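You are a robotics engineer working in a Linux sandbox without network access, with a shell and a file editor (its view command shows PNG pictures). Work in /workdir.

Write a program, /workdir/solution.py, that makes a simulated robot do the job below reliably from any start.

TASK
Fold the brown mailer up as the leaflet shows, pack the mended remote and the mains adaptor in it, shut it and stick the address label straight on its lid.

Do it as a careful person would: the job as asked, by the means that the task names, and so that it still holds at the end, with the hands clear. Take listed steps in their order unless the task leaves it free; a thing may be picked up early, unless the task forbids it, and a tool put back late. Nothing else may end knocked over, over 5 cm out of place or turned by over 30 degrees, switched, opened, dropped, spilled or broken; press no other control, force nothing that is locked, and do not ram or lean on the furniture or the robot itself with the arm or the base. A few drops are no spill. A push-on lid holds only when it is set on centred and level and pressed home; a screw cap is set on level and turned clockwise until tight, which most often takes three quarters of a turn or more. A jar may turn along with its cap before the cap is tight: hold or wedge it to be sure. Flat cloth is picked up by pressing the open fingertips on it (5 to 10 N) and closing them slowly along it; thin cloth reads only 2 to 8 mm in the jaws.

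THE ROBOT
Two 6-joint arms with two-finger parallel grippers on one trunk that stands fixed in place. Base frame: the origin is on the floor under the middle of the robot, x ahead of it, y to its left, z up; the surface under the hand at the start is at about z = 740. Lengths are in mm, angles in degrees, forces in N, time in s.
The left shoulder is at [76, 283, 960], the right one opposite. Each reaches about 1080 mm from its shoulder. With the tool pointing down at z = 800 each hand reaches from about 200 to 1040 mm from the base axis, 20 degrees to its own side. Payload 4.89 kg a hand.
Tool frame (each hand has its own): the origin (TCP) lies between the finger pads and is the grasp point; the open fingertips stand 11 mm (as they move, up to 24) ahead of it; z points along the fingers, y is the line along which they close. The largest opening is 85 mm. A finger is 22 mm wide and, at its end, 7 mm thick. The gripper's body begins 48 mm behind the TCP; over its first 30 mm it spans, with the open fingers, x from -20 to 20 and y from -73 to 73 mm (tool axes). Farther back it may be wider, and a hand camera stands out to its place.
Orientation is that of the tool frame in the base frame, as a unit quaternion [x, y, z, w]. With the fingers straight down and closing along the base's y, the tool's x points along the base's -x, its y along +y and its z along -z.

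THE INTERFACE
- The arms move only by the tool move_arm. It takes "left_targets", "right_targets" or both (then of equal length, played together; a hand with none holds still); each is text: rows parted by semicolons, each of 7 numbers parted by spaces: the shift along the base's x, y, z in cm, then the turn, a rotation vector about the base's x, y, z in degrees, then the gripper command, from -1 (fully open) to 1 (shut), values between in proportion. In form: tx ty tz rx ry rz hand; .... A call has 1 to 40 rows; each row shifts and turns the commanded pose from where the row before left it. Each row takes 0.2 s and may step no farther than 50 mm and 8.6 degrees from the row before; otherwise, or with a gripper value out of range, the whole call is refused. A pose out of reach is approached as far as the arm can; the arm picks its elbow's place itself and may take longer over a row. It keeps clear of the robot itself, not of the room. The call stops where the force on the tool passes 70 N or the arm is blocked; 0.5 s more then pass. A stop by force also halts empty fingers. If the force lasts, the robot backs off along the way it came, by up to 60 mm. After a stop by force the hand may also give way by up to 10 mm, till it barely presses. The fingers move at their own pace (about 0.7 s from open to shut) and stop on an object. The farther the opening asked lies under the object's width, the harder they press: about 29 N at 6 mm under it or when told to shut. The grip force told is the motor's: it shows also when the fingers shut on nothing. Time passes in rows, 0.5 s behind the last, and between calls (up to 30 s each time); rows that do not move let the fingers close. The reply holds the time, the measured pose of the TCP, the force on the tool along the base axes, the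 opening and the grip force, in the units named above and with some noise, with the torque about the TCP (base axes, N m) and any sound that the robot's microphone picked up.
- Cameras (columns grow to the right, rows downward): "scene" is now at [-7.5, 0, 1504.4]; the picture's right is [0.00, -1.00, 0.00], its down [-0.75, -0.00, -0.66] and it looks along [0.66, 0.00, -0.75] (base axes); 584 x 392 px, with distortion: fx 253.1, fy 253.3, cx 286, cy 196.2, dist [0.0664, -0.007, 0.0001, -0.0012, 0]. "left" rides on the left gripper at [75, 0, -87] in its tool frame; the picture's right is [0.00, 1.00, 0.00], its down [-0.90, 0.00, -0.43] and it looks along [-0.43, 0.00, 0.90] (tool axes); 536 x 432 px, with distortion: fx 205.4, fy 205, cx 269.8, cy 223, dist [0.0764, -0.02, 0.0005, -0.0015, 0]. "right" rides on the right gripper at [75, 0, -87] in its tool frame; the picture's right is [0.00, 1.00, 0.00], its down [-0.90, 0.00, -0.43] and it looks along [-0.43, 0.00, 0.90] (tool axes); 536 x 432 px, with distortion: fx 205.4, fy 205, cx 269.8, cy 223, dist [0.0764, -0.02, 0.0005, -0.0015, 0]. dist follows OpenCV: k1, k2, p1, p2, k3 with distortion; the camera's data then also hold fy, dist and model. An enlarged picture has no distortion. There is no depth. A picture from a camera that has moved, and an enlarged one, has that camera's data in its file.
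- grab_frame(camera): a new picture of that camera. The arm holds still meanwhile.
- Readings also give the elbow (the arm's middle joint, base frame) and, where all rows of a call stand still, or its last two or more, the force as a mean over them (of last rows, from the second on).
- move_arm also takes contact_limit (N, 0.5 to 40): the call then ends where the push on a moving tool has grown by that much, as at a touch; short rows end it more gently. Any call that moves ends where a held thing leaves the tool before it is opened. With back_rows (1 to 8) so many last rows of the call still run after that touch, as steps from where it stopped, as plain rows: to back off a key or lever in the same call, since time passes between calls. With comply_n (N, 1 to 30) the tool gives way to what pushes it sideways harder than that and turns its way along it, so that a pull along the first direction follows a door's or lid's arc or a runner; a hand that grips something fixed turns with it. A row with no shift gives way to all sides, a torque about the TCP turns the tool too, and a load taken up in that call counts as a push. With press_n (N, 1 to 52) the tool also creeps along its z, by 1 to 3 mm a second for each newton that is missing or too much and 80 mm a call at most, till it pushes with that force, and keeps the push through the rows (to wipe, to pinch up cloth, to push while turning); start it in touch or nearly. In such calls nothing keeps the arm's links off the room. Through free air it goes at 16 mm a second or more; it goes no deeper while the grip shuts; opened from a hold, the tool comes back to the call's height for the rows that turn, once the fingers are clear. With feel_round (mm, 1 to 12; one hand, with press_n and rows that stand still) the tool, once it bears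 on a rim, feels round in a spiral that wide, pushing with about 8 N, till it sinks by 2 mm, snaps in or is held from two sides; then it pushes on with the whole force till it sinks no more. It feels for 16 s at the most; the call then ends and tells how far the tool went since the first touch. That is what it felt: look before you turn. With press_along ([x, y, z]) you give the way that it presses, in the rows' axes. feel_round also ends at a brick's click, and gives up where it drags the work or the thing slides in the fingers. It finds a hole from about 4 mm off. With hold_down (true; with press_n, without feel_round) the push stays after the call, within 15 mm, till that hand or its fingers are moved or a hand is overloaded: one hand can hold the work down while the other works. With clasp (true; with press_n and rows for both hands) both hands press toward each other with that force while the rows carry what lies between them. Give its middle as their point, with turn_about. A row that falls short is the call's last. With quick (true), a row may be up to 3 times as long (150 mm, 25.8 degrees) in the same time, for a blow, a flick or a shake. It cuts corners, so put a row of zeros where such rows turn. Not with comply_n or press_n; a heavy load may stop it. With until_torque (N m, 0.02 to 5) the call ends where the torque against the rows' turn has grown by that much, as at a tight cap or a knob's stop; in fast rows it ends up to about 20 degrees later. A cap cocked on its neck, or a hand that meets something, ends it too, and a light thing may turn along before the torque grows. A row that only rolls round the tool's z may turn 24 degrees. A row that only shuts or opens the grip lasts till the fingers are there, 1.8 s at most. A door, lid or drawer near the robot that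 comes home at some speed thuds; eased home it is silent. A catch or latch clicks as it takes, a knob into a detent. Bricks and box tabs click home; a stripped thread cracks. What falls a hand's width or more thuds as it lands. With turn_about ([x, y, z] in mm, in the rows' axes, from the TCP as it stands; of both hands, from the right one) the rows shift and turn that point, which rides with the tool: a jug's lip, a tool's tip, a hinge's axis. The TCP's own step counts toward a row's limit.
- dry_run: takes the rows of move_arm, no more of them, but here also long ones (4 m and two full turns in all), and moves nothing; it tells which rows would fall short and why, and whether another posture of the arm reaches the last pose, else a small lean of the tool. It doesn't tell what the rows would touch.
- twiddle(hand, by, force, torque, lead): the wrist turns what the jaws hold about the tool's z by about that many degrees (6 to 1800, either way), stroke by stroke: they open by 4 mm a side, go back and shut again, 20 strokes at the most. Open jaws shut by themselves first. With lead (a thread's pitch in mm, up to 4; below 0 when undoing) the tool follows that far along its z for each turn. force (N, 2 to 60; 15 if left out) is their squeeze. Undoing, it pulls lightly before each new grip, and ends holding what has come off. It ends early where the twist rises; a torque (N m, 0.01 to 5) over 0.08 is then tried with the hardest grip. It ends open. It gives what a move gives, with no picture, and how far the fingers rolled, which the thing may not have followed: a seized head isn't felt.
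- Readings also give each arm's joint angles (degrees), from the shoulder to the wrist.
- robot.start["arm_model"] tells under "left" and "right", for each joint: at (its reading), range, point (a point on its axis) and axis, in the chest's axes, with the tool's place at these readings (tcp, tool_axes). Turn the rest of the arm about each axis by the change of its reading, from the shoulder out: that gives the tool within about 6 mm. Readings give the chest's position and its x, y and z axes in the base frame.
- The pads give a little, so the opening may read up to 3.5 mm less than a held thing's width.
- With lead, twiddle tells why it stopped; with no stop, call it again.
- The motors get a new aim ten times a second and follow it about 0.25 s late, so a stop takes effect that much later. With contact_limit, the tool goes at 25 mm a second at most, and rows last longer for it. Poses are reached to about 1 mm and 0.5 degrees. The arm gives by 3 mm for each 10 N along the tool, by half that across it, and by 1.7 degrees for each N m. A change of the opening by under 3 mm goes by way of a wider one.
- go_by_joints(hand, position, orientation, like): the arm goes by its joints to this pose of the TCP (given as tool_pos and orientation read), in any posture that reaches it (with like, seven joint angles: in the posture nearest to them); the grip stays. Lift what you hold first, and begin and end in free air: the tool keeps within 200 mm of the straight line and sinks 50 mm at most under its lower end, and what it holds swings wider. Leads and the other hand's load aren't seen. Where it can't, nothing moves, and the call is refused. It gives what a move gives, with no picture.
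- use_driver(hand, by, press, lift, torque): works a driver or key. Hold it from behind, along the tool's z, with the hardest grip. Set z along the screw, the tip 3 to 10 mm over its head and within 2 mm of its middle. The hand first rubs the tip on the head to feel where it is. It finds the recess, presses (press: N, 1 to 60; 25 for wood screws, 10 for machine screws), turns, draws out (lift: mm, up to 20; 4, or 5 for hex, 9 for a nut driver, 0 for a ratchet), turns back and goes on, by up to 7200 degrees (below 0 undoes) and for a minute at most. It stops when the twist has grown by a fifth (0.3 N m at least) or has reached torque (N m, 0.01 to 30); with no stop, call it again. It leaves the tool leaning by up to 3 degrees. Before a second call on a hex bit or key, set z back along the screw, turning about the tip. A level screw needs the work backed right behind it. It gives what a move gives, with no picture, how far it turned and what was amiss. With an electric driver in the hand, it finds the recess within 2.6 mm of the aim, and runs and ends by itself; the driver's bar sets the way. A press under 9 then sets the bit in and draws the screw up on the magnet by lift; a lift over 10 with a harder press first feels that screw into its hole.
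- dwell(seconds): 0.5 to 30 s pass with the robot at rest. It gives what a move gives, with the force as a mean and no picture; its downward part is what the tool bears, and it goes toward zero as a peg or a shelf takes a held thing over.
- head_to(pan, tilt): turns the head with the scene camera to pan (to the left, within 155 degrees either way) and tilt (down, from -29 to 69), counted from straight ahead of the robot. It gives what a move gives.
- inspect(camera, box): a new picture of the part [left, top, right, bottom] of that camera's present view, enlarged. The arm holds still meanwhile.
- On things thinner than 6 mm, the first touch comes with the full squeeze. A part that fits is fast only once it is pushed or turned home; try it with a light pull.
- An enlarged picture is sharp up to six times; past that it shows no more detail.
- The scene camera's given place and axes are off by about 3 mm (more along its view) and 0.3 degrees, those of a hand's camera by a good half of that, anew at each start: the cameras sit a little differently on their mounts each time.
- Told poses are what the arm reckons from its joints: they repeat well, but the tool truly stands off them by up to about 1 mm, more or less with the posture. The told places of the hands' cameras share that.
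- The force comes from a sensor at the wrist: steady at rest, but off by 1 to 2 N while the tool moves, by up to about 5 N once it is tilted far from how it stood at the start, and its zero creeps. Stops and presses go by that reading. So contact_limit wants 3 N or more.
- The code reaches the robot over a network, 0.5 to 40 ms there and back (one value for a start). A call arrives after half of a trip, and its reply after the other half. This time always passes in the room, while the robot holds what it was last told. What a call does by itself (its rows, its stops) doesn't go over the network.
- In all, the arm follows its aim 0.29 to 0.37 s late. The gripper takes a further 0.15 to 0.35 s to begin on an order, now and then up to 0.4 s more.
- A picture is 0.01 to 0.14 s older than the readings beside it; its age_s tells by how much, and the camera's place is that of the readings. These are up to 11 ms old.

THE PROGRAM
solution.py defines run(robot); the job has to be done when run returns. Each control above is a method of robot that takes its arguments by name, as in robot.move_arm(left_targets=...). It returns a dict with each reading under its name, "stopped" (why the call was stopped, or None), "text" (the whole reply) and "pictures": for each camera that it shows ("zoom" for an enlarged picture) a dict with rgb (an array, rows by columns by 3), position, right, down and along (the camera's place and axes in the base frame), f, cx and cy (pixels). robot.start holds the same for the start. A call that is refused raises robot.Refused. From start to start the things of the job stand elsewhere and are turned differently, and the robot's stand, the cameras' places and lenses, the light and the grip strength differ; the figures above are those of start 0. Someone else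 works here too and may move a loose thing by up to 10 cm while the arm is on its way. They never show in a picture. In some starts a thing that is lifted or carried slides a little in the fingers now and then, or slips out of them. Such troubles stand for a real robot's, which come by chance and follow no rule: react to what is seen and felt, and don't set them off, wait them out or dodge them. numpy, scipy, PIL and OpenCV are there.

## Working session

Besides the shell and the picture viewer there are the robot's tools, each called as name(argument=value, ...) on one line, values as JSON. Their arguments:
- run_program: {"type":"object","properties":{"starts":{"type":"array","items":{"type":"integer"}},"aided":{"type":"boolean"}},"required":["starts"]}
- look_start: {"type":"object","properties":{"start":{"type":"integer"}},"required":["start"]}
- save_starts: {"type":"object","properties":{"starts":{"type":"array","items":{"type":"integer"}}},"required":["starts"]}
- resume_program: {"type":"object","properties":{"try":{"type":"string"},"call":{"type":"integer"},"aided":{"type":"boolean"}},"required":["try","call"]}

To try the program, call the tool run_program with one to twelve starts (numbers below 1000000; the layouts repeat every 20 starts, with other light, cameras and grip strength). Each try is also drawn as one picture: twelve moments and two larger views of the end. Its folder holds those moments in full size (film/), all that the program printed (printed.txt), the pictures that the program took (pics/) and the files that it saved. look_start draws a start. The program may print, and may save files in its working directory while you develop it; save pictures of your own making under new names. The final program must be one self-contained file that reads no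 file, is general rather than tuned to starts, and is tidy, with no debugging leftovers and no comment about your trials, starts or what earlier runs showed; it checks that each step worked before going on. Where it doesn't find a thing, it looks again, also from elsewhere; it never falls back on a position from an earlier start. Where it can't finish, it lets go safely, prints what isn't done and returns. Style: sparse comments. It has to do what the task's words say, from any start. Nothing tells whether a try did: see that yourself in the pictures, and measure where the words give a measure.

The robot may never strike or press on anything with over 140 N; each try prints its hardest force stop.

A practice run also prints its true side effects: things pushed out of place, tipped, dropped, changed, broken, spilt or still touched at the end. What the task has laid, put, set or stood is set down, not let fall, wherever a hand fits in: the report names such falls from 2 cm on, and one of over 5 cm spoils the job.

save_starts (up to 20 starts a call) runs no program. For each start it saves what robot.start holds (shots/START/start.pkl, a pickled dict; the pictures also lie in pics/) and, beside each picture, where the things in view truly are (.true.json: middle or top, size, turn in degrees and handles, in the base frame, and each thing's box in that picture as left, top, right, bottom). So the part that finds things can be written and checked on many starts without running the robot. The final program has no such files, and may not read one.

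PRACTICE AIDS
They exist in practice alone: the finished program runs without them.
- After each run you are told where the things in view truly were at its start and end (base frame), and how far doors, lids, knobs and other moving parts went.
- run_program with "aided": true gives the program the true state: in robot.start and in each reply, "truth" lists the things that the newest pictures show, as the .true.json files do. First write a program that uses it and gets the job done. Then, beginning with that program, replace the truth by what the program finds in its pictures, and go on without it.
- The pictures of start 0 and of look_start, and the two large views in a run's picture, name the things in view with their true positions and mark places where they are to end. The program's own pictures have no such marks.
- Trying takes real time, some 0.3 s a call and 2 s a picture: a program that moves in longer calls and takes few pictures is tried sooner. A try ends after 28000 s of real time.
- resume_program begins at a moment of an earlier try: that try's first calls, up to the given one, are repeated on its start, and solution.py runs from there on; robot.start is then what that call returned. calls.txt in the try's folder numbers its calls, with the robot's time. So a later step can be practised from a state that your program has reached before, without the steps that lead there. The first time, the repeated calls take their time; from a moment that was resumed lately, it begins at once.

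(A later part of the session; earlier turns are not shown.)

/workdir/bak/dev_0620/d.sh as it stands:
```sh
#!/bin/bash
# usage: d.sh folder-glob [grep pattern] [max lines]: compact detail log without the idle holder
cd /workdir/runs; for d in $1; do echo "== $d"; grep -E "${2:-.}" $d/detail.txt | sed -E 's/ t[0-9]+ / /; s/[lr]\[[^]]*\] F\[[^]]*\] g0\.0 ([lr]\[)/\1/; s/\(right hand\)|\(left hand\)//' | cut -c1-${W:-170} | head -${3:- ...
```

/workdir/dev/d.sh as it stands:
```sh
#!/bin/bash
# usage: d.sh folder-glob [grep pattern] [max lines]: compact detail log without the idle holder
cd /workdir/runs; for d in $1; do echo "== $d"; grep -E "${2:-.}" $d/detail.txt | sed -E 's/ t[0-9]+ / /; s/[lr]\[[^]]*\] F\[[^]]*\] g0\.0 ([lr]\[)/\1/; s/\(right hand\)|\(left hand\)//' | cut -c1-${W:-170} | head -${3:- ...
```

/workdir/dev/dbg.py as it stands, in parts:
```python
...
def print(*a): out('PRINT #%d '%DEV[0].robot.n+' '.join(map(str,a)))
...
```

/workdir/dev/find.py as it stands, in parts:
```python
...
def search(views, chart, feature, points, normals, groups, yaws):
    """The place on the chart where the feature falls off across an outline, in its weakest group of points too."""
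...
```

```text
truly, at the end (base frame, mm): brown mailer middle [510.0, 21.0, 741.0], turned -56.0 degrees; mended remote middle [731.0, -241.0, 748.0], turned 149.0 degrees; brown mailer inside top [513.0, 23.0, 743.0], turned -56.0 degrees; mains adaptor middle [651.0, 334.0, 751.0], turned 149.0 degrees; address label middle [910.0, -223.0, 815.0], turned -34.0 degrees; brown mailer right inner wall middle [575.0, -74.0, 816.0], turned to 72.5 degrees (shut 90.0, open 0.0); brown mailer left lid wing middle [558.0, 160.0, 846.0], turned to 93.9 degrees (shut 90.0, open 0.0); brown mailer right lid wing middle [658.0, 13.0, 846.0], turned to 90.2 degrees (shut 90.0, open 0.0); brown mailer right wall top middle [590.0, -96.0, 796.0], turned to 24.6 degrees (shut 90.0, open 0.0); brown mailer lid middle [613.0, 91.0, 823.0], turned to -62.2 degrees (shut 90.0, open 0.0); brown mailer right front ear middle [536.0, -81.0, 775.0], turned to 88.4 degrees (shut 90.0, open 0.0); brown mailer right back ear middle [597.0, -39.0, 777.0], turned to 88.2 degrees (shut 90.0, open 0.0); brown mailer tuck flap middle [666.0, 127.0, 868.0], turned to 51.9 degrees (shut 90.0, open 0.0); brown mailer right outer wall middle [578.0, -79.0, 767.0], turned to 52.1 degrees (shut 90.0, open 0.0); brown mailer front wall middle [459.0, -14.0, 774.0], turned to 84.4 degrees (shut 90.0, open 0.0); brown mailer back wall middle [563.0, 57.0, 774.0], turned to 80.1 degrees (shut 90.0, open 0.0)
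truly, parts that move: brown mailer right front ear turns from 90 (shut) to 0 (open) degrees: -0 at the start, -20.9 to 150.3 on the way, 88.4 at the end; brown mailer right wall top turns from 90 (shut) to 0 (open) degrees: 0 at the start, 0 to 69.3 on the way, 24.6 at the end; brown mailer right inner wall turns from 90 (shut) to 0 (open) degrees: 0 at the start, 0 to 121.7 on the way, 72.5 at the end; brown mailer right outer wall turns from 90 (shut) to 0 (open) degrees: -0 at the start, -0 to 90.4 on the way, 52.1 at the end; brown mailer front wall turns from 90 (shut) to 0 (open) degrees: 0 at the start, 0 to 144 on the way, 84.4 at the end; brown mailer right back ear turns from 90 (shut) to 0 (open) degrees: 0 at the start, -43.9 to 149.9 on the way, 88.2 at the end; brown mailer left inner wall turns from 90 (shut) to 0 (open) degrees: 0 at the start, 0 to 0 on the way, -0 at the end; brown mailer left wall top turns from 90 (shut) to 0 (open) degrees: 0 at the start, 0 to 0.7 on the way, 0.3 at the end

start 11: the program ran to its end; ended at 1128 s after 566 calls; force stops 0; side effects: none; picture: runs/062_start11/film.png
truly, at the start (base frame, mm): brown mailer middle [689.0, 23.0, 741.0], turned -65.0 degrees; mended remote middle [463.0, 137.0, 748.0], turned -38.0 degrees; brown mailer inside top [692.0, 24.0, 743.0], turned -65.0 degrees; mains adaptor middle [722.0, 306.0, 751.0], turned 27.0 degrees; address label middle [953.0, -178.0, 815.0], turned -77.0 degrees; brown mailer right inner wall middle [775.0, -163.0, 741.0], turned to 0.0 degrees (shut 90.0, open 0.0); brown mailer right front ear middle [659.0, -127.0, 741.0], turned to -0.0 degrees (shut 90.0, open 0.0); brown mailer right wall top middle [760.0, -131.0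, 741.0], turned to 0.0 degrees (shut 90.0, open 0.0); brown mailer right outer wall middle [745.0, -98.0, 741.0], turned to -0.0 degrees (shut 90.0, open 0.0); brown mailer left inner wall middle [602.0, 208.0, 741.0], turned to 0.0 degrees (shut 90.0, open 0.0); brown mailer left back ear middle [718.0, 173.0, 741.0], turned to 0.0 degrees (shut 90.0, open 0.0); brown mailer left wall top middle [617.0, 176.0, 741.0], turned to 0.0 degrees (shut 90.0, open 0.0); brown mailer left lid wing middle [806.0, 203.0, 741.0], turned to 0.0 degrees (shut 90.0, open 0.0); brown mailer right back ear middle [823.0, -51.0, 741.0], turned to 0.0 degrees (shut 90.0, open 0.0); brown mailer left outer wall middle [632.0, 144.0, 741.0], turned to -0.0 degrees (shut 90.0, open 0.0); label feeder middle [989.0, -169.0, 777.0], turned -77.0 degrees
truly, at the end (base frame, mm): address label middle [562.0, 41.0, 806.0], turned -95.0 degrees; brown mailer left wall top middle [572.0, 158.0, 806.0], turned to 91.9 degrees (shut 90.0, open 0.0); brown mailer lid middle [562.0, 61.0, 804.0], turned to 91.2 degrees (shut 90.0, open 0.0); brown mailer left front ear middle [536.0, 162.0, 775.0], turned to 89.5 degrees (shut 90.0, open 0.0); brown mailer right wall top middle [552.0, -36.0, 807.0], turned to 86.5 degrees (shut 90.0, open 0.0); brown mailer left inner wall middle [571.0, 155.0, 774.0], turned to 87.5 degrees (shut 90.0, open 0.0); brown mailer left outer wall middle [572.0, 162.0, 774.0], turned to 89.6 degrees (shut 90.0, open 0.0); brown mailer front wall middle [500.0, 68.0, 774.0], turned to 84.8 degrees (shut 90.0, open 0.0); brown mailer tuck flap middle [505.0, 67.0, 773.0], turned to 88.3 degrees (shut 90.0, open 0.0); brown mailer back wall middle [620.0, 55.0, 774.0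], turned to 91.1 degrees (shut 90.0, open 0.0); brown mailer right lid wing middle [553.0, -28.0, 780.0], turned to 89.5 degrees (shut 90.0, open 0.0); brown mailer right inner wall middle [552.0, -32.0, 775.0], turned to 92.8 degrees (shut 90.0, open 0.0); brown mailer right outer wall middle [551.0, -39.0, 774.0], turned to 89.6 degrees (shut 90.0, open 0.0); brown mailer right front ear middle [516.0, -32.0, 775.0], turned to 89.5 degrees (shut 90.0, open 0.0); label feeder middle [989.0, -169.0, 777.0], turned -77.0 degrees
truly, parts that move: brown mailer right inner wall turns from 90 (shut) to 0 (open) degrees: 0 at the start, 0 to 113 on the way, 92.8 at the end; brown mailer right front ear turns from 90 (shut) to 0 (open) degrees: -0 at the start, -19.7 to 150.4 on the way, 89.5 at the end; brown mailer right wall top turns from 90 (shut) to 0 (open) degrees: 0 at the start, 0 to 89.1 on the way, 86.5 at the end; brown mailer right outer wall turns from 90 (shut) to 0 (open) degrees: -0 at the start, -0 to 90.4 on the way, 89.6 at the end; brown mailer left inner wall turns from 90 (shut) to 0 (open) degrees: 0 at the start, 0 to 110.5 on the way, 87.5 at the end; brown mailer left back ear turns from 90 (shut) to 0 (open) degrees: 0 at the start, -54 to 150.7 on the way, 89.5 at the end; brown mailer left wall top turns from 90 (shut) to 0 (open) degrees: 0 at the start, -0.2 to 93.2 on the way, 91.9 at the end; brown mailer left lid wing turns from 90 (shut) to 0 (open) degrees: 0 at the start, 0 to 159 on the way, 93 at the end

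start 13: the program ran to its end; ended at 1379 s after 684 calls; force stops 1, the hardest at 70 N; side effects: none; picture: runs/062_start13/film.png
truly, at the start (base frame, mm): brown mailer middle [363.0, -377.0, 741.0], turned -59.0 degrees; mended remote middle [424.0, -71.0, 748.0], turned -133.0 degrees; brown mailer inside top [367.0, -375.0, 743.0], turned -59.0 degrees; mains adaptor middle [621.0, -112.0, 751.0], turned 135.0 degrees; address label middle [431.0, -730.0, 815.0], turned -55.0 degrees; brown mailer right inner wall middle [469.0, -553.0, 741.0], turned to 0.0 degrees (shut 90.0, open 0.0); brown mailer right wall top middle [451.0, -522.0, 741.0], turned to 0.0 degrees (shut 90.0, open 0.0); brown mailer right outer wall middle [432.0, -492.0, 741.0], turned to -0.0 degrees (shut 90.0, open 0.0); label feeder middle [461.0, -709.0, 777.0], turned -55.0 degrees; brown mailer right front ear middle [350.0, -530.0, 741.0], turned to -0.0 degrees (shut 90.0, open 0.0); brown mailer right back ear middle [504.0, -437.0, 741.0], turned to 0.0 degrees (shut 90.0, open 0.0); brown mailer front wall middle [285.0, -425.0, 741.0], turned to 0.0 degrees (shut 90.0, open 0.0); brown mailer right lid wing middle [578.0, -381.0, 741.0], turned to 0.0 degrees (shut 90.0, open 0.0); brown mailer back wall middle [442.0, -330.0, 741.0], turned to -0.0 degrees (shut 90.0, open 0.0); leaflet middle [682.0, -758.0, 882.0], turned -83.0 degrees; brown mailer left lid wing middle [460.0, -186.0, 741.0], turned to 0.0 degrees (shut 90.0, open 0.0)
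truly, at the end (base frame, mm): address label middle [436.0, -236.0, 806.0], turned -150.0 degrees; brown mailer left wall top middle [537.0, -177.0, 807.0], turned to 80.3 degrees (shut 90.0, open 0.0); brown mailer lid middle [452.0, -225.0, 804.0], turned to 91.1 degrees (shut 90.0, open 0.0); brown mailer front wall middle [422.0, -171.0, 774.0], turned to 86.4 degrees (shut 90.0, open 0.0); brown mailer tuck flap middle [424.0, -175.0, 773.0], turned to 88.4 degrees (shut 90.0, open 0.0); brown mailer left inner wall middle [533.0, -179.0, 776.0], turned to 99.0 degrees (shut 90.0, open 0.0); brown mailer right wall top middle [366.0, -272.0, 806.0], turned to 90.5 degrees (shut 90.0, open 0.0); brown mailer left outer wall middle [540.0, -175.0, 774.0], turned to 89.6 degrees (shut 90.0, open 0.0); brown mailer back wall middle [480.0, -275.0, 774.0], turned to 91.2 degrees (shut 90.0, open 0.0); brown mailer right lid wing middle [374.0, -269.0, 780.0], turned to 90.0 degrees (shut 90.0, open 0.0); brown mailer right inner wall middle [369.0, -270.0, 774.0], turned to 88.9 degrees (shut 90.0, open 0.0); brown mailer right outer wall middle [363.0, -274.0, 774.0], turned to 89.6 degrees (shut 90.0, open 0.0); brown mailer right front ear middle [349.0, -242.0, 774.0], turned to 89.5 degrees (shut 90.0, open 0.0); label feeder middle [461.0, -709.0, 777.0], turned -55.0 degrees
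truly, parts that move: brown mailer right inner wall turns from 90 (shut) to 0 (open) degrees: 0 at the start, -0.1 to 110 on the way, 88.9 at the end; brown mailer right wall top turns from 90 (shut) to 0 (open) degrees: 0 at the start, 0 to 93 on the way, 90.5 at the end; brown mailer right outer wall turns from 90 (shut) to 0 (open) degrees: -0 at the start, -0 to 90.1 on the way, 89.6 at the end; brown mailer right front ear turns from 90 (shut) to 0 (open) degrees: -0 at the start, -19.5 to 150.6 on the way, 89.5 at the end; brown mailer right back ear turns from 90 (shut) to 0 (open) degrees: 0 at the start, -62.2 to 150.3 on the way, 89.5 at the end; brown mailer front wall turns from 90 (shut) to 0 (open) degrees: 0 at the start, 0 to 143.5 on the way, 86.4 at the end; brown mailer right lid wing turns from 90 (shut) to 0 (open) degrees: 0 at the start, 0 to 159.6 on the way, 90 at the end; brown mailer back wall turns from 90 (shut) to 0 (open) degrees: -0 at the start, -0.1 to 156.1 on the way, 91.2 at the end

start 14: the program ran to its end; ended at 1132 s after 547 calls; force stops 0; side effects: none; picture: runs/062_start14/film.png
truly, at the start (base frame, mm): brown mailer middle [559.0, 15.0, 741.0], turned -54.0 degrees; mended remote middle [369.0, 228.0, 748.0], turned -43.0 degrees; brown mailer inside top [562.0, 18.0, 743.0], turned -54.0 degrees; mains adaptor middle [545.0, 285.0, 751.0], turned -20.0 degrees; address label middle [869.0, -258.0, 815.0], turned -34.0 degrees; brown mailer right front ear middle [558.0, -138.0, 741.0], turned to -0.0 degrees (shut 90.0, open 0.0); brown mailer right wall top middle [658.0, -122.0, 741.0], turned to 0.0 degrees (shut 90.0, open 0.0); brown mailer right inner wall middle [678.0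, -151.0, 741.0], turned to 0.0 degrees (shut 90.0, open 0.0); brown mailer right outer wall middle [637.0, -93.0, 741.0], turned to -0.0 degrees (shut 90.0, open 0.0); brown mailer front wall middle [485.0, -38.0, 741.0], turned to 0.0 degrees (shut 90.0, open 0.0); brown mailer left lid wing middle [640.0, 214.0, 741.0], turned to 0.0 degrees (shut 90.0, open 0.0); brown mailer right back ear middle [704.0, -33.0, 741.0], turned to 0.0 degrees (shut 90.0, open 0.0); brown mailer left back ear middle [560.0, 168.0, 741.0], turned to 0.0 degrees (shut 90.0, open 0.0); brown mailer left inner wall middle [439.0, 181.0, 741.0], turned to 0.0 degrees (shut 90.0, open 0.0); brown mailer left wall top middle [460.0, 153.0, 741.0], turned to 0.0 degrees (shut 90.0, open 0.0); brown mailer left outer wall middle [481.0, 124.0, 741.0], turned to -0.0 degrees (shut 90.0, open 0.0)
truly, at the end (base frame, mm): brown mailer middle [522.0, 81.0, 741.0], turned -77.0 degrees; address label middle [528.0, 66.0, 806.0], turned -78.0 degrees; brown mailer left wall top middle [500.0, 176.0, 807.0], turned to 81.5 degrees (shut 90.0, open 0.0); brown mailer right wall top middle [544.0, -14.0, 807.0], turned to 80.2 degrees (shut 90.0, open 0.0); brown mailer lid middle [523.0, 81.0, 804.0], turned to 91.2 degrees (shut 90.0, open 0.0); brown mailer left front ear middle [465.0, 168.0, 775.0], turned to 89.5 degrees (shut 90.0, open 0.0); brown mailer left inner wall middle [501.0, 172.0, 776.0], turned to 97.8 degrees (shut 90.0, open 0.0); brown mailer left outer wall middle [499.0, 179.0, 774.0], turned to 89.6 degrees (shut 90.0, open 0.0); brown mailer right lid wing middle [543.0, -6.0, 780.0], turned to 90.1 degrees (shut 90.0, open 0.0); brown mailer right inner wall middle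 [543.0, -11.0, 776.0], turned to 99.0 degrees (shut 90.0, open 0.0); brown mailer right outer wall middle [545.0, -18.0, 774.0], turned to 89.6 degrees (shut 90.0, open 0.0); brown mailer front wall middle [462.0, 67.0, 774.0], turned to 84.3 degrees (shut 90.0, open 0.0); brown mailer tuck flap middle [467.0, 68.0, 773.0], turned to 88.2 degrees (shut 90.0, open 0.0); brown mailer back wall middle [579.0, 94.0, 774.0], turned to 91.1 degrees (shut 90.0, open 0.0); brown mailer right front ear middle [509.0, -22.0, 775.0], turned to 89.5 degrees (shut 90.0, open 0.0); label feeder middle [889.0, -227.0, 777.0], turned -34.0 degrees
truly, parts that move: brown mailer right front ear turns from 90 (shut) to 0 (open) degrees: -0 at the start, -21.1 to 150.5 on the way, 89.5 at the end; brown mailer right wall top turns from 90 (shut) to 0 (open) degrees: 0 at the start, 0 to 90.7 on the way, 80.2 at the end; brown mailer right inner wall turns from 90 (shut) to 0 (open) degrees: 0 at the start, 0 to 110.3 on the way, 99 at the end; brown mailer right outer wall turns from 90 (shut) to 0 (open) degrees: -0 at the start, -0 to 90.2 on the way, 89.6 at the end; brown mailer front wall turns from 90 (shut) to 0 (open) degrees: 0 at the start, 0 to 144.1 on the way, 84.3 at the end; brown mailer left lid wing turns from 90 (shut) to 0 (open) degrees: 0 at the start, 0 to 159.2 on the way, 93.3 at the end; brown mailer right back ear turns from 90 (shut) to 0 (open) degrees: 0 at the start, -59.6 to 150.2 on the way, 89.5 at the end; brown mailer left back ear turns from 90 (shut) to 0 (open) degrees: 0 at the start, -59.6 to 149.8 on the way, 89.5 at the end

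start 16: the program ran to its end; ended at 1243 s after 606 calls; force stops 1, the hardest at 70 N; side effects: none; picture: runs/062_start16/film.png
truly, at the start (base frame, mm): brown mailer middle [542.0, 34.0, 741.0], turned -52.0 degrees; mended remote middle [344.0, 230.0, 748.0], turned 132.0 degrees; brown mailer inside top [546.0, 37.0, 743.0], turned -52.0 degrees; mains adaptor middle [492.0, 320.0, 751.0], turned -162.0 degrees; address label middle [866.0, -128.0, 815.0], turned -12.0 degrees; brown mailer right front ear middle [547.0, -119.0, 741.0], turned to -0.0 degrees (shut 90.0, open 0.0); brown mailer right outer wall middle [624.0, -71.0, 741.0], turned to -0.0 degrees (shut 90.0, open 0.0); brown mailer right wall top middle [646.0, -99.0, 741.0], turned to 0.0 degrees (shut 90.0, open 0.0); brown mailer right inner wall middle [668.0, -127.0, 741.0], turned to 0.0 degrees (shut 90.0, open 0.0); brown mailer front wall middle [470.0, -22.0, 741.0], turned to 0.0 degrees (shut 90.0, open 0.0); brown mailer left lid wing middle [616.0, 236.0, 741.0], turned to 0.0 degrees (shut 90.0, open 0.0); brown mailer right back ear middle [690.0, -8.0, 741.0], turned to 0.0 degrees (shut 90.0, open 0.0); brown mailer left back ear middle [538.0, 187.0, 741.0], turned to 0.0 degrees (shut 90.0, open 0.0); brown mailer left inner wall middle [417.0, 196.0, 741.0], turned to 0.0 degrees (shut 90.0, open 0.0); brown mailer left wall top middle [438.0, 168.0, 741.0], turned to 0.0 degrees (shut 90.0, open 0.0); brown mailer back wall middle [615.0, 90.0, 741.0], turned to -0.0 degrees (shut 90.0, open 0.0)
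truly, at the end (base frame, mm): address label middle [567.0, 37.0, 806.0], turned -105.0 degrees; brown mailer left wall top middle [595.0, 149.0, 807.0], turned to 79.6 degrees (shut 90.0, open 0.0); brown mailer lid middle [571.0, 54.0, 804.0], turned to 91.2 degrees (shut 90.0, open 0.0); brown mailer front wall middle [512.0, 69.0, 774.0], turned to 86.4 degrees (shut 90.0, open 0.0); brown mailer left inner wall middle [594.0, 145.0, 776.0], turned to 99.7 degrees (shut 90.0, open 0.0); brown mailer tuck flap middle [516.0, 68.0, 773.0], turned to 88.3 degrees (shut 90.0, open 0.0); brown mailer left outer wall middle [596.0, 152.0, 774.0], turned to 89.7 degrees (shut 90.0, open 0.0); brown mailer right wall top middle [547.0, -41.0, 807.0], turned to 78.4 degrees (shut 90.0, open 0.0); brown mailer back wall middle [627.0, 40.0, 774.0], turned to 91.1 degrees (shut 90.0, open 0.0); brown mailer right lid wing middle [549.0, -33.0, 780.0], turned to 90.2 degrees (shut 90.0, open 0.0); brown mailer right inner wall middle [547.0, -37.0, 776.0], turned to 100.9 degrees (shut 90.0, open 0.0); brown mailer right outer wall middle [546.0, -44.0, 774.0], turned to 89.7 degrees (shut 90.0, open 0.0); brown mailer right front ear middle [513.0, -32.0, 774.0], turned to 89.5 degrees (shut 90.0, open 0.0); label feeder middle [874.0, -92.0, 777.0], turned -12.0 degrees; leaflet middle [1038.0, 32.0, 882.0], turned -42.0 degrees
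truly, parts that move: brown mailer right front ear turns from 90 (shut) to 0 (open) degrees: -0 at the start, -20.9 to 149.9 on the way, 89.5 at the end; brown mailer right outer wall turns from 90 (shut) to 0 (open) degrees: -0 at the start, -0 to 90.4 on the way, 89.7 at the end; brown mailer right wall top turns from 90 (shut) to 0 (open) degrees: 0 at the start, 0 to 85.9 on the way, 78.4 at the end; brown mailer right inner wall turns from 90 (shut) to 0 (open) degrees: 0 at the start, 0 to 111 on the way, 100.9 at the end; brown mailer front wall turns from 90 (shut) to 0 (open) degrees: 0 at the start, 0 to 144 on the way, 86.4 at the end; brown mailer left lid wing turns from 90 (shut) to 0 (open) degrees: 0 at the start, 0 to 160.5 on the way, 94.3 at the end; brown mailer right back ear turns from 90 (shut) to 0 (open) degrees: 0 at the start, -48.4 to 150.4 on the way, 89.5 at the end; brown mailer left back ear turns from 90 (shut) to 0 (open) degrees: 0 at the start, -48.4 to 149.7 on the way, 89.5 at the end

start 17: the program ran to its end; ended at 1233 s after 604 calls; force stops 0; side effects: none; picture: runs/062_start17/film.png
truly, at the start (base frame, mm): brown mailer middle [711.0, 115.0, 741.0], turned -145.0 degrees; mended remote middle [551.0, 262.0, 748.0], turned -23.0 degrees; brown mailer inside top [714.0, 112.0, 743.0], turned -145.0 degrees; mains adaptor middle [691.0, 379.0, 751.0], turned -149.0 degrees; address label middle [840.0, -256.0, 815.0], turned -64.0 degrees; brown mailer right inner wall middle [544.0, -3.0, 741.0], turned to 0.0 degrees (shut 90.0, open 0.0); brown mailer right wall top middle [573.0, 17.0, 741.0], turned to 0.0 degrees (shut 90.0, open 0.0); brown mailer right back ear middle [662.0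, -30.0, 741.0], turned to 0.0 degrees (shut 90.0, open 0.0); brown mailer right lid wing middle [724.0, -99.0, 741.0], turned to 0.0 degrees (shut 90.0, open 0.0); brown mailer right outer wall middle [602.0, 38.0, 741.0], turned to -0.0 degrees (shut 90.0, open 0.0); brown mailer left front ear middle [760.0, 260.0, 741.0], turned to -0.0 degrees (shut 90.0, open 0.0); brown mailer right front ear middle [558.0, 117.0, 741.0], turned to -0.0 degrees (shut 90.0, open 0.0); brown mailer front wall middle [659.0, 190.0, 741.0], turned to 0.0 degrees (shut 90.0, open 0.0); brown mailer back wall middle [764.0, 40.0, 741.0], turned to -0.0 degrees (shut 90.0, open 0.0); brown mailer lid middle [816.0, -33.0, 741.0], turned to -0.0 degrees (shut 90.0, open 0.0); brown mailer left outer wall middle [820.0, 192.0, 741.0], turned to -0.0 degrees (shut 90.0, open 0.0)
truly, at the end (base frame, mm): address label middle [557.0, 84.0, 806.0], turned -104.0 degrees; brown mailer left wall top middle [587.0, 201.0, 806.0], turned to 92.7 degrees (shut 90.0, open 0.0); brown mailer lid middle [564.0, 106.0, 804.0], turned to 92.7 degrees (shut 90.0, open 0.0); brown mailer left front ear middle [553.0, 210.0, 775.0], turned to 89.5 degrees (shut 90.0, open 0.0); brown mailer front wall middle [503.0, 122.0, 774.0], turned to 85.7 degrees (shut 90.0, open 0.0); brown mailer tuck flap middle [508.0, 120.0, 773.0], turned to 86.6 degrees (shut 90.0, open 0.0); brown mailer left inner wall middle [586.0, 197.0, 774.0], turned to 86.7 degrees (shut 90.0, open 0.0); brown mailer right wall top middle [537.0, 12.0, 807.0], turned to 82.6 degrees (shut 90.0, open 0.0); brown mailer left outer wall middle [588.0, 204.0, 774.0], turned to 89.6 degrees (shut 90.0, open 0.0); brown mailer back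 wall middle [619.0, 91.0, 774.0], turned to 89.6 degrees (shut 90.0, open 0.0); brown mailer right lid wing middle [542.0, 19.0, 780.0], turned to 89.8 degrees (shut 90.0, open 0.0); brown mailer right inner wall middle [538.0, 15.0, 775.0], turned to 96.7 degrees (shut 90.0, open 0.0); brown mailer right outer wall middle [537.0, 8.0, 774.0], turned to 89.6 degrees (shut 90.0, open 0.0); brown mailer right front ear middle [504.0, 21.0, 775.0], turned to 89.5 degrees (shut 90.0, open 0.0); label feeder middle [873.0, -240.0, 777.0], turned -64.0 degrees
truly, parts that move: brown mailer right inner wall turns from 90 (shut) to 0 (open) degrees: 0 at the start, 0 to 120.7 on the way, 96.7 at the end; brown mailer right wall top turns from 90 (shut) to 0 (open) degrees: 0 at the start, 0 to 85.1 on the way, 82.6 at the end; brown mailer right back ear turns from 90 (shut) to 0 (open) degrees: 0 at the start, -32.4 to 149.8 on the way, 89.5 at the end; brown mailer right lid wing turns from 90 (shut) to 0 (open) degrees: 0 at the start, 0 to 159.5 on the way, 89.8 at the end; brown mailer right outer wall turns from 90 (shut) to 0 (open) degrees: -0 at the start, -0 to 90.4 on the way, 89.6 at the end; brown mailer left front ear turns from 90 (shut) to 0 (open) degrees: -0 at the start, -22.8 to 150.3 on the way, 89.5 at the end; brown mailer right front ear turns from 90 (shut) to 0 (open) degrees: -0 at the start, -22.8 to 151 on the way, 89.5 at the end; brown mailer front wall turns from 90 (shut) to 0 (open) degrees: 0 at the start, 0 to 144.7 on the way, 85.7 at the end

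start 19: the program ran to its end; ended at 1261 s after 628 calls; force stops 0; side effects: none; picture: runs/062_start19/film.png
truly, at the start (base frame, mm): brown mailer middle [674.0, 80.0, 741.0], turned -69.0 degrees; mended remote middle [411.0, 173.0, 748.0], turned 131.0 degrees; brown mailer inside top [677.0, 81.0, 743.0], turned -69.0 degrees; mains adaptor middle [544.0, -74.0, 751.0], turned 165.0 degrees; address label middle [940.0, -190.0, 815.0], turned -37.0 degrees; brown mailer left inner wall middle [599.0, 270.0, 741.0], turned to 0.0 degrees (shut 90.0, open 0.0); brown mailer left back ear middle [713.0, 228.0, 741.0], turned to 0.0 degrees (shut 90.0, open 0.0); brown mailer left wall top middle [612.0, 237.0, 741.0], turned to 0.0 degrees (shut 90.0, open 0.0); brown mailer left outer wall middle [625.0, 204.0, 741.0], turned to -0.0 degrees (shut 90.0, open 0.0); brown mailer left lid wing middle [802.0, 252.0, 741.0], turned to 0.0 degrees (shut 90.0, open 0.0); brown mailer left front ear middle [545.0, 162.0, 741.0], turned to -0.0 degrees (shut 90.0, open 0.0); brown mailer back wall middle [759.0, 113.0, 741.0], turned to -0.0 degrees (shut 90.0, open 0.0); brown mailer right front ear middle [635.0, -68.0, 741.0], turned to -0.0 degrees (shut 90.0, open 0.0); brown mailer right inner wall middle [748.0, -111.0, 741.0], turned to 0.0 degrees (shut 90.0, open 0.0); brown mailer lid middle [843.0, 146.0, 741.0], turned to -0.0 degrees (shut 90.0, open 0.0); brown mailer right wall top middle [735.0, -78.0, 741.0], turned to 0.0 degrees (shut 90.0, open 0.0)
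truly, at the end (base frame, mm): brown mailer middle [555.0, 66.0, 741.0], turned -96.0 degrees; address label middle [557.0, 47.0, 806.0], turned -96.0 degrees; brown mailer left wall top middle [565.0, 163.0, 807.0], turned to 86.6 degrees (shut 90.0, open 0.0); brown mailer lid middle [558.0, 66.0, 804.0], turned to 94.1 degrees (shut 90.0, open 0.0); brown mailer left front ear middle [529.0, 167.0, 775.0], turned to 89.5 degrees (shut 90.0, open 0.0); brown mailer right wall top middle [545.0, -31.0, 807.0], turned to 80.6 degrees (shut 90.0, open 0.0); brown mailer left inner wall middle [564.0, 159.0, 775.0], turned to 92.8 degrees (shut 90.0, open 0.0); brown mailer left outer wall middle [565.0, 167.0, 774.0], turned to 89.6 degrees (shut 90.0, open 0.0); brown mailer front wall middle [493.0, 72.0, 774.0], turned to 84.5 degrees (shut 90.0, open 0.0); brown mailer tuck flap middle [500.0, 72.0, 773.0], turned to 85.0 degrees (shut 90.0, open 0.0); brown mailer back wall middle [614.0, 60.0, 774.0], turned to 88.2 degrees (shut 90.0, open 0.0); brown mailer right lid wing middle [549.0, -24.0, 780.0], turned to 89.1 degrees (shut 90.0, open 0.0); brown mailer right inner wall middle [545.0, -27.0, 776.0], turned to 98.6 degrees (shut 90.0, open 0.0); brown mailer right outer wall middle [544.0, -34.0, 774.0], turned to 89.6 degrees (shut 90.0, open 0.0); brown mailer right front ear middle [509.0, -27.0, 775.0], turned to 89.5 degrees (shut 90.0, open 0.0); label feeder middle [962.0, -160.0, 777.0], turned -37.0 degrees
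truly, parts that move: brown mailer left inner wall turns from 90 (shut) to 0 (open) degrees: 0 at the start, -0.1 to 109.6 on the way, 92.8 at the end; brown mailer left back ear turns from 90 (shut) to 0 (open) degrees: 0 at the start, -50.1 to 149.9 on the way, 89.5 at the end; brown mailer left wall top turns from 90 (shut) to 0 (open) degrees: 0 at the start, 0 to 91.6 on the way, 86.6 at the end; brown mailer left outer wall turns from 90 (shut) to 0 (open) degrees: -0 at the start, -0.1 to 90.1 on the way, 89.6 at the end; brown mailer left lid wing turns from 90 (shut) to 0 (open) degrees: 0 at the start, 0 to 159.9 on the way, 93.5 at the end; brown mailer left front ear turns from 90 (shut) to 0 (open) degrees: -0 at the start, -19.6 to 149.8 on the way, 89.5 at the end; brown mailer back wall turns from 90 (shut) to 0 (open) degrees: -0 at the start, -0.1 to 152.6 on the way, 88.2 at the end; brown mailer right front ear turns from 90 (shut) to 0 (open) degrees: -0 at the start, -19.6 to 149.6 on the way, 89.5 at the end
```

```bash
cd /workdir; cp -r dev bak/dev_run062; cd runs; for d in 062_start*; do echo "== $d"; grep -E "PRINT|!|JUMP.*mailer|SUBST|Traceback|Error" $d/log.txt | cut -c1-150 | head -8; done
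```

```text
== 062_start0
PRINT #38 Trying again to crease the right wing: the adaptor is not where it was.
== 062_start10
PRINT #307 Trying again to lock the right side: the tabs did not click.
PRINT #347 Trying again to lock the right side: the tabs did not click.
PRINT #386 Trying again to lock the right side: the tabs did not click.
PRINT #426 Trying again to lock the right side: the tabs did not click.
PRINT #473 Trying again to lock the right side: the tabs did not click.
PRINT #473 Stopped: it did not work in five tries. Not done: lock the right side, lock the left side, pack the remote, pack the adaptor, shut the lid,
== 062_start11
== 062_start13
 !STOP #309 raise_front/fold_over stopped in row 20 (right hand): the force on the tool passed its limit at 70 N (the readings are from after th
PRINT #309 Trying again to raise the front wall: a hand ran into something.
 JUMP #311 withdraw/rise/see brown mailer [507.0, -262.0, 741.0]->[541.0, -274.0, 742.0] yaw -109.0->-114.0
== 062_start14
raise_front/fix #233 t470 [3.7 -0.5]+0.4>[3.7 -0.8]+0.3 0.73/108 SUBST?
== 062_start16
 !STOP #381 fold_side/lock_side stopped in row 2 (right hand): the force on the tool passed its limit at 70 N (the readings are from after the
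PRINT #381 Trying again to lock the left side: a hand ran into something.
overview/<genexpr> #473 t985 [1.7 0.7]+0.4>[1.7 -4.3]+0.6 0.84/361 SUBST?
overview/<genexpr> #473 t985 [1.7 -2.3]+0.4>[1.7 -4.4]+0.6 0.85/361 SUBST?
overview/<genexpr> #499 t1035 [2.5 -2.5]+0.4>[1.9 -3.9]+0.5 0.77/358 SUBST?
overview/<genexpr> #499 t1035 [2.5 -2.5]+0.4>[1.9 -3.9]+0.5 0.77/358 SUBST?
shut_lid/fix #512 t1055 [-0. -2.9]-0.7>[0.2 -4.5]+0.6 0.90/115 SUBST?
== 062_start17
== 062_start19
PRINT #44 Trying again to crease the right wing: the adaptor slipped out.
crease_flap/fix #183 t357 [1.6 -1.1]+0.2>[3.4 -2.5]+0.7 1.00/51 SUBST?
PRINT #328 Trying again to lock the right side: the tabs did not click.
== 062_start4
crease_flap/fix #202 t352 [1.2 -1.1]+0.3>[3.1 -2.6]+0.6 1.00/51 SUBST?
 !STOP #399 fold_side/lock_side stopped in row 2 (right hand): the force on the tool passed its limit at 70 N (the readings are from after the
PRINT #399 Trying again to lock the left side: a hand ran into something.
 JUMP #403 withdraw/rise/see brown mailer [571.0, 39.0, 741.0]->[572.0, 28.0, 741.0] yaw -90.0->-89.0
pack/fix #487 t951 [-0.7 -0.8]+0.7>[0. -1.3]+0.7 0.74/278 SUBST?
== 062_start5
crease_wing/fix #128 t197 [0.7 -1.6]+0.6>[2.4 -2.6]+1.0 0.96/188 SUBST?
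== 062_start8
crease_flap/fix #188 t352 [1.2 -1.5]+0.4>[3.9 -2.4]+0.9 1.00/51 SUBST?
stick_label/fix #519 t1063 [0.3 -3.]+0.5>[2.4 -3.8]+0.8 0.96/80 SUBST?
== 062_start9
 !#544 pick/seek/travel right hand out of reach, approached as far as the : row 4 (row 4: the arm would meet the other arm; short by 17.0 mm and 2.0 d
PRINT #547 Trying again to pack the remote: the remote is not where it was.
 !#549 recover/withdraw/let_go left hand out of reach, approached as far as the a: row 1 (row 1: the arm would meet the other arm; short by 10.0 mm an
PRINT #570 Trying again to pack the remote: the remote slipped out.
```

```bash
cd /workdir/dev; W=150 ./d.sh "062_start10" "lock_side|read" 30 | sed -E 's/fold_side\///; s/box\[([^]]*)\]/b[\1]/'; W=150 ./d.sh "062_start19" "lock_side" 26 | sed -E 's/fold_side\///'| cut -c1-130
```

```text
== 062_start10
** read #114 RLidw 91/93
** read #145 LLidw 91/94
** read #178 T 56/52
** read #209 bW 77/79 Lid -63/-65
** read #243 fW 84/84
#288 lock_side r[181.9 0.8 76.4] F[1 0 1] g52.4 b[-0.3 1.]+0.4 
#289 lock_side r[89.1 24.3 29.6] F[0 -2 8] g26.0 b[-0.3 1.]+0.4 RWt=65 RbE=92 RiW=95 RoW=90 
#290 lock_side r[92. 24.5 29.4] F[1 -1 4] g19.9 b[-0.3 1.]+0.4 RiW=102 
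#291 lock_side r[94. 24.5 29.5] F[-1 -2 -1] g16.3 b[-0.3 1.]+0.4 RbE=89 RiW=107 
#292 lock_side r[95.4 24.7 32.4] F[-1 -2 2] g14.1 b[-0.3 1.]+0.4 RWt=63 RiW=110 STOP row 2 : the held thing left the tool; the comma 
#293 lock_side r[95.4 24.7 32.4] F[-3 0 1] g14.1 b[-0.3 1.]+0.4 
#294 lock_side r[97. 23.8 33.1] F[-1 -2 1] g10.1 b[-0.3 1.]+0.4 RWt=61 RiW=118 bW=82 STOP row 2 : the held thing left the tool; the comma 
#295 lock_side r[97.5 23.9 33.6] F[-3 -3 0] g10.1 b[-0.3 1.]+0.4 
#296 lock_side r[97.3 24.2 33.5] F[-3 -2 1] g9.1 b[-0.3 1.]+0.4 
#297 lock_side r[97.3 24.3 33.4] F[-3 -6 13] g9.1 b[-0.3 1.]+0.4 
#298 lock_side r[97.4 24.4 33.3] F[-5 -6 22] g9.1 b[-0.3 1.]+0.4 
#299 lock_side r[97.4 24.4 33.5] F[-5 -8 34] g9.1 b[-0.3 1.]+0.4 
#300 lock_side r[97.5 24.6 33.3] F[-3 -8 33] g9.1 b[-0.3 1.]+0.4 
#301 lock_side r[97.4 24.6 33.2] F[-5 -8 40] g9.1 b[-0.3 1.]+0.4 
#302 lock_side r[97.5 24.7 33.1] F[-5 -6 37] g9.1 b[-0.3 1.]+0.4 RWt=62 
#303 lock_side r[97.6 24.7 32.6] F[-4 -4 39] g9.1 b[-0.3 1.]+0.4 
#304 lock_side r[97.7 24.8 32.5] F[-4 -6 42] g9.1 b[-0.3 1.]+0.4 
#305 lock_side l[-28.7 0.3 6.6] F[-1 2 25] g0.0 b[-0.3 1.]+0.4 RWt=65 RiW=115 
#306 lock_side/grip r[97.8 25.9 31.7] F[-2 -3 4] g19.9 b[-0.3 1.]+0.4 RWt=59 RiW=113 
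#307 lock_side r[96.4 17.4 84.6] F[0 -2 1] g21.7 b[-0.3 1.]+0.4 RWt=36 RiW=73 RoW=55 bW=81 
** read #315 RoW 70/51
#329 lock_side r[182.5 -0.4 77.1] F[1 0 2] g52.4 b[-1. 0.4]+0.2 
#330 lock_side r[89.4 22.6 27.1] F[0 -3 4] g26.8 b[-1. 0.4]+0.2 RWt=51 RiW=110 RoW=89 
#331 lock_side r[90.6 22.9 29.1] F[-3 -2 1] g21.7 b[-1. 0.4]+0.2 RiW=113 STOP row 2 : the held thing left the tool; the comma 
#332 lock_side r[92.6 23.3 28.7] F[-4 -5 1] g21.7 b[-1. 0.4]+0.2 RWt=53 
== 062_start19
#311 lock_side r[182.1 -0.9 76.4] F[-1 0 -1] g52.4 box[-0.9 -0.5]+0.2 RbE=88 
#312 lock_side r[90.6 23.5 29.8] F[0 2 6] g26.5 box[-0.9 -0.5]+0.2 RWt=62 RfE=89 RiW=99 RoW=89 
#313 lock_side r[92.8 23. 28.6] F[-1 1 -1] g20.9 box[-0.9 -0.5]+0.2 RbE=89 RiW=106 
#314 lock_side r[95. 22.6 30.2] F[-1 -1 -2] g17.6 box[-0.9 -0.5]+0.2 RWt=59 RiW=112 
#315 lock_side r[96.5 22.7 32.] F[-1 -1 -2] g14.4 box[-0.9 -0.5]+0.2 RiW=117 
#316 lock_side r[98.3 23. 33.2] F[-3 0 -4] g11.2 box[-0.9 -0.5]+0.2 RiW=120 RoW=90 
#317 lock_side r[97.3 23. 33.1] F[-4 1 -2] g9.2 box[-0.9 -0.5]+0.2 
#318 lock_side r[97.3 23. 33.1] F[-2 -3 10] g9.2 box[-0.9 -0.5]+0.2 
#319 lock_side r[97.3 23.1 33.] F[-2 -1 18] g9.2 box[-0.9 -0.5]+0.2 
#320 lock_side r[97.2 23.1 32.8] F[-1 -3 26] g9.2 box[-0.9 -0.5]+0.2 RWt=60 
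#321 lock_side r[97.2 23.2 32.7] F[-1 -6 33] g9.2 box[-0.9 -0.5]+0.2 RiW=118 
#322 lock_side r[97.2 23.3 32.5] F[-1 -4 34] g9.2 box[-0.9 -0.5]+0.2 RWt=62 
#323 lock_side r[97.5 23.5 32.2] F[-1 -4 36] g9.2 box[-0.9 -0.5]+0.2 RWt=64 RiW=116 
#324 lock_side r[97.2 23.4 31.4] F[-1 -4 36] g9.2 box[-0.9 -0.5]+0.2 RWt=66 RiW=114 
#325 lock_side r[97.3 23.5 30.5] F[0 -4 36] g9.2 box[-0.9 -0.5]+0.2 RWt=67 RiW=113 
#326 lock_side l[-29.1 0.3 6.3] F[-1 0 25] g0.0 box[-0.9 -0.5]+0.2 RWt=73 RiW=107 
#327 lock_side/grip r[97.5 23.4 30.1] F[1 0 -2] g20.3 box[-0.7 0.4]+0.2 RWt=71 
#328 lock_side r[97.1 15.6 84.5] F[0 0 -1] g22.3 box[-0.7 0.4]+0.2 
#351 lock_side r[181.2 -0.3 76.9] F[-1 1 -2] g51.7 box[1.3 1.1]+0.4 
#352 lock_side r[86. 18.3 31.5] F[2 3 -2] g35.6 box[1.5 2.]+1.4 RWt=52 RiW=96 STOP row 29 : the held thing left the tool; the comm
#353 lock_side r[90.5 22.7 30.2] F[6 0 4] g26.5 box[1.5 2.]+1.4 RWt=56 RbE=93 RfE=93 RiW=104 
#354 lock_side r[92.9 22.2 30.] F[3 1 -2] g21.6 box[1.5 2.]+1.4 RbE=91 RfE=90 RiW=109 
#355 lock_side r[95.3 22.5 30.7] F[4 0 -5] g16.7 box[1.5 2.]+1.4 RiW=113 
#356 lock_side r[96.8 22.9 33.6] F[1 1 -4] g14.4 box[1.5 2.]+1.4 RbE=90 RiW=116 
#357 lock_side r[98.5 23. 33.8] F[3 1 -5] g10.4 box[1.5 2.]+1.4 RWt=58 RiW=120 
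#358 lock_side r[99.2 22.9 33.9] F[6 0 -6] g9.2 box[1.5 2.]+1.4 
```

```bash
cd /workdir/dev; cat > t16.py <<'E'
import re,glob,sys
for d in sorted(glob.glob('/workdir/runs/%s_*'%sys.argv[1])):
    A={};cur=None
    def done():
        if cur: print(d.split('_')[-1][5:],cur['h'],'#'+cur['n'],'e%s'%cur['e'],' '.join(cur['s']))
    for l in open(d+'/detail.txt'):
        for k,v in re.findall(r' (\w+)=(-?\d+)',l): A[k]=int(v)
        m=re.match(r'#(\d+) t\d+ \S*lock_side ',l)
        if not m:
            if cur and 'lock_side' not in l and not l.startswith('**'): done();cur=None
            continue
        H=re.findall(r'([lr])\[([^]]*)\] F\[([^]]*)\] g([\d.]+)',l)
        H=[h for h in H if float(h[3])>5]
        if not H: continue
        h,p,F,g=H[0];p=[float(x) for x in p.split()];F=[int(x) for x in F.split()];S='RL'[h=='l'];sg=1 if h=='r' else -1
        e=re.search(r'box\[([^]]*)\](\S+)',l)
        if not cur: cur=dict(h=h,n=m.group(1),e='%.1f'%(sg*float(e.group(1).split()[0])),s=[],last=None,k=0)
        cur['k']+=1;c='c'*l.count('click')
        if cur['k']==1: cur['s'].append('(%d,%d,%d)'%(A.get(S+'oW',0),A.get(S+'Wt',0),A.get(S+'iW',0)))
        elif cur['k']==2: cur['s'].append('[w%.0f F%d t%d i%d]'%(p[2],F[2],A[S+'Wt'],A[S+'iW']))
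        elif float(g)<10 and (c or cur['last'] is None or abs(A[S+'Wt']-cur['last'])>7 or F[2]>45):
            cur['s'].append('w%.0f:%d,%d,%d:t%d%s'%(p[2],sg*F[0],F[1],F[2],A[S+'Wt'],c));cur['last']=A[S+'Wt']
        elif c: cur['s'].append(c)
    done()
E
python3 t16.py 062 | cut -c1-150
```

```text
0 r #269 e0.1 (45,22,16) [w28 F2 t93 i67] w34:4,-1,0:t70 w32:8,-3,32:t81cc
0 l #336 e-0.4 (44,22,17) [w27 F2 t92 i69] w33:1,1,-2:t72 w32:4,-4,35:t81cc
10 r #288 e-0.3 (44,16,22) [w30 F8 t65 i95] w34:-3,-2,1:t61
10 r #329 e-1.0 (52,36,71) [w27 F4 t51 i110] w32:-5,-1,0:t58
10 r #370 e-1.0 (52,36,72) [w27 F3 t51 i110] w32:-5,-2,2:t58
10 r #408 e-1.7 (52,36,74) [w29 F5 t50 i110] w32:-4,-2,0:t58
10 r #448 e-1.7 (52,39,73) [w40 F23 t21 i96]
11 r #288 e-0.1 (45,24,13) [w28 F2 t70 i91] w33:-2,4,-1:t68 w23:2,0,36:t80cc
11 l #379 e-1.5 (44,20,19) [w30 F10 t93 i66] w32:1,-3,-6:t70 w31:2,-5,23:t78 w30:2,-6,28:t80cc w22:2,1,29:t88
13 r #402 e-1.0 (44,22,19) [w29 F3 t89 i69] w32:4,-4,-8:t70 w31:6,-4,27:t78 w30:5,-3,33:t80cc w22:3,1,32:t89 w20:5,-16,62:t90
13 l #473 e-1.5 (45,24,14) [w28 F5 t93 i68] w32:-3,-1,-6:t70 w31:2,-8,37:t80cc
14 r #294 e-0.0 (45,29,8) [w30 F8 t91 i69] w34:-2,1,-1:t69 w32:2,-5,39:t77 w32:0,-5,39:t80cc
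14 l #365 e-0.6 (44,20,18) [w30 F9 t92 i67] w34:-3,0,1:t69 w33:3,-2,39:t77 w32:2,-1,43:t80cc
16 r #305 e-0.9 (44,24,16) [w30 F8 t86 i74] w33:1,-1,-1:t70
16 l #378 e-0.8 (44,22,18) [w27 F3 t93 i68]
16 l #402 e1.3 (90,69,109) [w31 F11 t69 i90] w33:1,-1,-4:t71
17 r #330 e-0.5 (45,25,14) [w30 F9 t58 i101] w34:-2,-4,-2:t59 w24:3,-2,36:t69 w22:3,-4,35:t79
17 l #400 e-0.6 (45,26,13) [w30 F12 t94 i64] w33:2,-1,-2:t70 w30:3,-1,24:t81cc w21:3,4,30:t89
19 r #311 e-0.9 (45,21,18) [w30 F6 t62 i99] w33:-4,1,-2:t59 w30:0,-4,36:t67
19 r #351 e1.3 (90,71,109) [w32 F-2 t52 i96] w34:6,0,-6:t58 w27:8,-4,32:t67 w24:8,-2,39:t75 w23:7,0,34:t80cc
19 l #443 e-0.9 (44,19,21) [w27 F0 t92 i68] w34:2,-1,-1:t69 w32:3,-2,32:t81cc
4 r #327 e-0.4 (45,21,18) [w30 F11 t90 i67] w32:6,-2,-7:t70
4 l #396 e-0.5 (45,21,18) [w30 F8 t93 i66]
4 l #422 e1.5 (50,51,42) [w30 F6 t85 i74] w34:2,-3,-4:t70 w32:2,-4,35:t80cc
5 r #325 e-0.8 (45,25,11) [w28 F6 t88 i71] w33:3,1,-2:t70 w33:8,-4,37:t78 w32:6,-4,38:t80cc
5 l #395 e-1.1 (45,24,14) [w29 F11 t92 i67] w35:-3,1,5:t69 w33:3,0,41:t80cc
8 r #318 e-0.1 (44,19,20) [w30 F7 t89 i71] w32:5,1,-1:t69 w31:6,-2,35:t80cc
8 l #387 e-1.0 (44,22,18) [w28 F1 t92 i65] w34:2,0,1:t69 w33:6,1,36:t79 w32:7,1,37:t79cc
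9 r #400 e-0.7 (45,24,16) [w27 F2 t92 i68] w34:-2,-1,2:t69 w32:-2,2,32:t80cc w21:-4,2,41:t91 w20:-4,0,47:t91 w19:-7,-2,48:t94
9 l #476 e-1.8 (45,20,15) [w28 F3 t96 i64] w34:-3,-1,0:t69 w33:5,-4,30:t81cc
```

```bash
cd /workdir/runs; for n in 0 4 5 8 9 10 11 13 14 16 17 19; do echo -n "$n: "; grep -E "read.*bW" 062_start$n/log.txt | tr -d '\n'; grep -m1 -E "raise_back/pinch" 062_start$n/detail.txt | grep -oE "g[0-9.]+ box" | tr -d '\n';  grep -E "raise_back " 062_start$n/detail.txt | grep -oE "bW=1[0-9][0-9]" | tr '\n' ' '; echo; done; cd ../dev; W=140 ./d.sh "062_start4" "^#(33[3-9]|340|39[6-9]) " 14 | sed -E 's/fold_side\///; s/box\[([^]]*)\]/b[\1]/';  W=140 ./d.sh "062_start16" "^#(31[4-9]|32[0-1]|37[8-9]|38[01]) " 14 | sed -E 's/fold_side\///; s/box\[([^]]*)\]/b[\1]/'
```

```text
0:  read #193 bW 84/82 Lid -70/-66g3.2 boxbW=141 bW=150 bW=156 
4:  read #252 bW 84/82 Lid -63/-66g2.8 boxbW=140 bW=150 bW=155 
5:  read #251 bW 84/82 Lid -70/-67g2.8 boxbW=140 bW=150 bW=156 
8:  read #242 bW 84/83 Lid -70/-68g2.8 boxbW=140 bW=150 bW=156 
9:  read #301 bW 84/83 Lid -70/-65g3.2 boxbW=142 bW=151 bW=156 
10:  read #209 bW 77/79 Lid -63/-65g2.9 boxbW=138 bW=147 bW=151 
11:  read #212 bW 84/81 Lid -70/-64g2.7 boxbW=139 bW=149 bW=154 
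13:  read #240 bW 84/83 Lid -70/-68g3.1 boxbW=141 bW=152 bW=156 
14:  read #219 bW 84/82 Lid -70/-67g2.7 boxbW=140 bW=150 bW=155 
16:  read #215 bW 84/80 Lid -70/-64g2.9 boxbW=138 bW=148 bW=152 
17:  read #238 bW 84/78 Lid -63/-53g3.0 boxbW=136 bW=146 bW=148 
19:  read #236 bW 84/81 Lid -63/-63g3.2 boxbW=138 bW=148 bW=153 
== 062_start4
#333 lock_side r[97.7 24.8 32.3] F[6 -2 -7] g9.7 b[0.6 1.2]+0.7 RiW=110 
#334 lock_side r[97.7 24.9 32.2] F[8 -2 9] g9.7 b[0.6 1.2]+0.7 
#335 lock_side r[97.5 25.1 32.2] F[9 -3 18] g9.7 b[0.6 1.2]+0.7 
#336 lock_side r[97.8 25. 32.1] F[10 -2 24] g9.7 b[0.6 1.2]+0.7 
#337 lock_side r[97.8 25.1 32.] F[11 -3 34] g9.7 b[0.6 1.2]+0.7 
#338 lock_side r[97.8 25.1 31.9] F[11 -4 37] g9.7 b[0.6 1.2]+0.7 
#339 lock_side r[97.7 25.1 31.8] F[11 -4 38] g9.7 b[0.6 1.2]+0.7 RWt=72 RiW=108 
#340 lock_side r[97.6 25.2 31.5] F[12 -5 40] g9.7 b[0.6 1.2]+0.7 RWt=74 RiW=106 
#396 lock_side l[-182.6 -0.5 75.6] F[0 -1 0] g52.0 r[31.9 -1.2 6.5] F[4 0 25] g0.0 b[0.5 -1.1]+0.1 
#397 lock_side l[-89.7 22.3 29.7] F[2 1 8] g27.6 r[31.8 -1.2 6.5] F[3 0 25] g0.0 b[0.5 -1.1]+0.1 LWt=93 LiW=66 LoW=89 
#398 lock_side l[-91.8 22.3 29.1] F[8 -1 2] g22.3 r[31.7 -1.2 6.5] F[3 0 25] g0.0 b[0.5 -1.1]+0.1 LWt=90 LiW=74 
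#399 lock_side l[-93.9 22.6 30.3] F[0 0 1] g19.6 r[31.5 -1.2 6.8] F[2 0 4] g0.0 b[-0.6 -0.2]+0.1 LWt=82 LiW=85 STOP row 2 : the 
== 062_start16
#314 lock_side r[96.8 23.6 33.8] F[-1 -2 -1] g9.9 b[-0.9 -1.]+0.4 
#315 lock_side r[97.1 23.5 34.] F[-1 1 0] g9.3 b[-0.9 -1.]+0.4 
#316 lock_side r[97.1 23.5 33.8] F[0 -4 9] g9.3 b[-0.9 -1.]+0.4 
#317 lock_side r[97.1 23.6 33.7] F[1 -5 22] g9.3 b[-0.9 -1.]+0.4 
#318 lock_side r[97.2 23.8 33.6] F[1 -3 24] g9.3 b[-0.9 -1.]+0.4 
#319 lock_side r[97.2 24. 33.5] F[2 -4 32] g9.6 b[-0.9 -1.]+0.4 
#320 lock_side r[97.3 24. 33.1] F[2 -4 35] g9.6 b[-0.9 -1.]+0.4 
#321 lock_side r[97.3 24.1 32.8] F[3 -6 42] g9.6 b[-0.9 -1.]+0.4 RWt=72 RiW=108 
#378 lock_side l[-181.2 -0.8 76.1] F[1 1 -1] g51.9 r[31.8 0.2 7.] F[4 -1 26] g0.0 b[0.8 0.4]+0.1 LbE=88 
#379 lock_side l[-90.2 22.7 27.2] F[1 -2 3] g26.4 r[31.8 0.3 7.] F[3 -1 25] g0.0 b[0.8 0.4]+0.1 LWt=93 LbE=90 LfE=90 LiW=68 LoW=
#380 lock_side l[-92.5 22.8 28.2] F[5 -1 1] g21.5 r[31.6 0.2 7.] F[3 -1 26] g0.0 b[0.8 0.4]+0.1 LWt=86 LiW=80 
#381 lock_side l[-94. 23.2 29.8] F[-1 -2 3] g16.8 r[32.2 0.6 7.6] F[1 -1 1] g0.0 b[0.8 0.4]+0.1 LWt=75 LiW=96 STOP row 2 : the f
```

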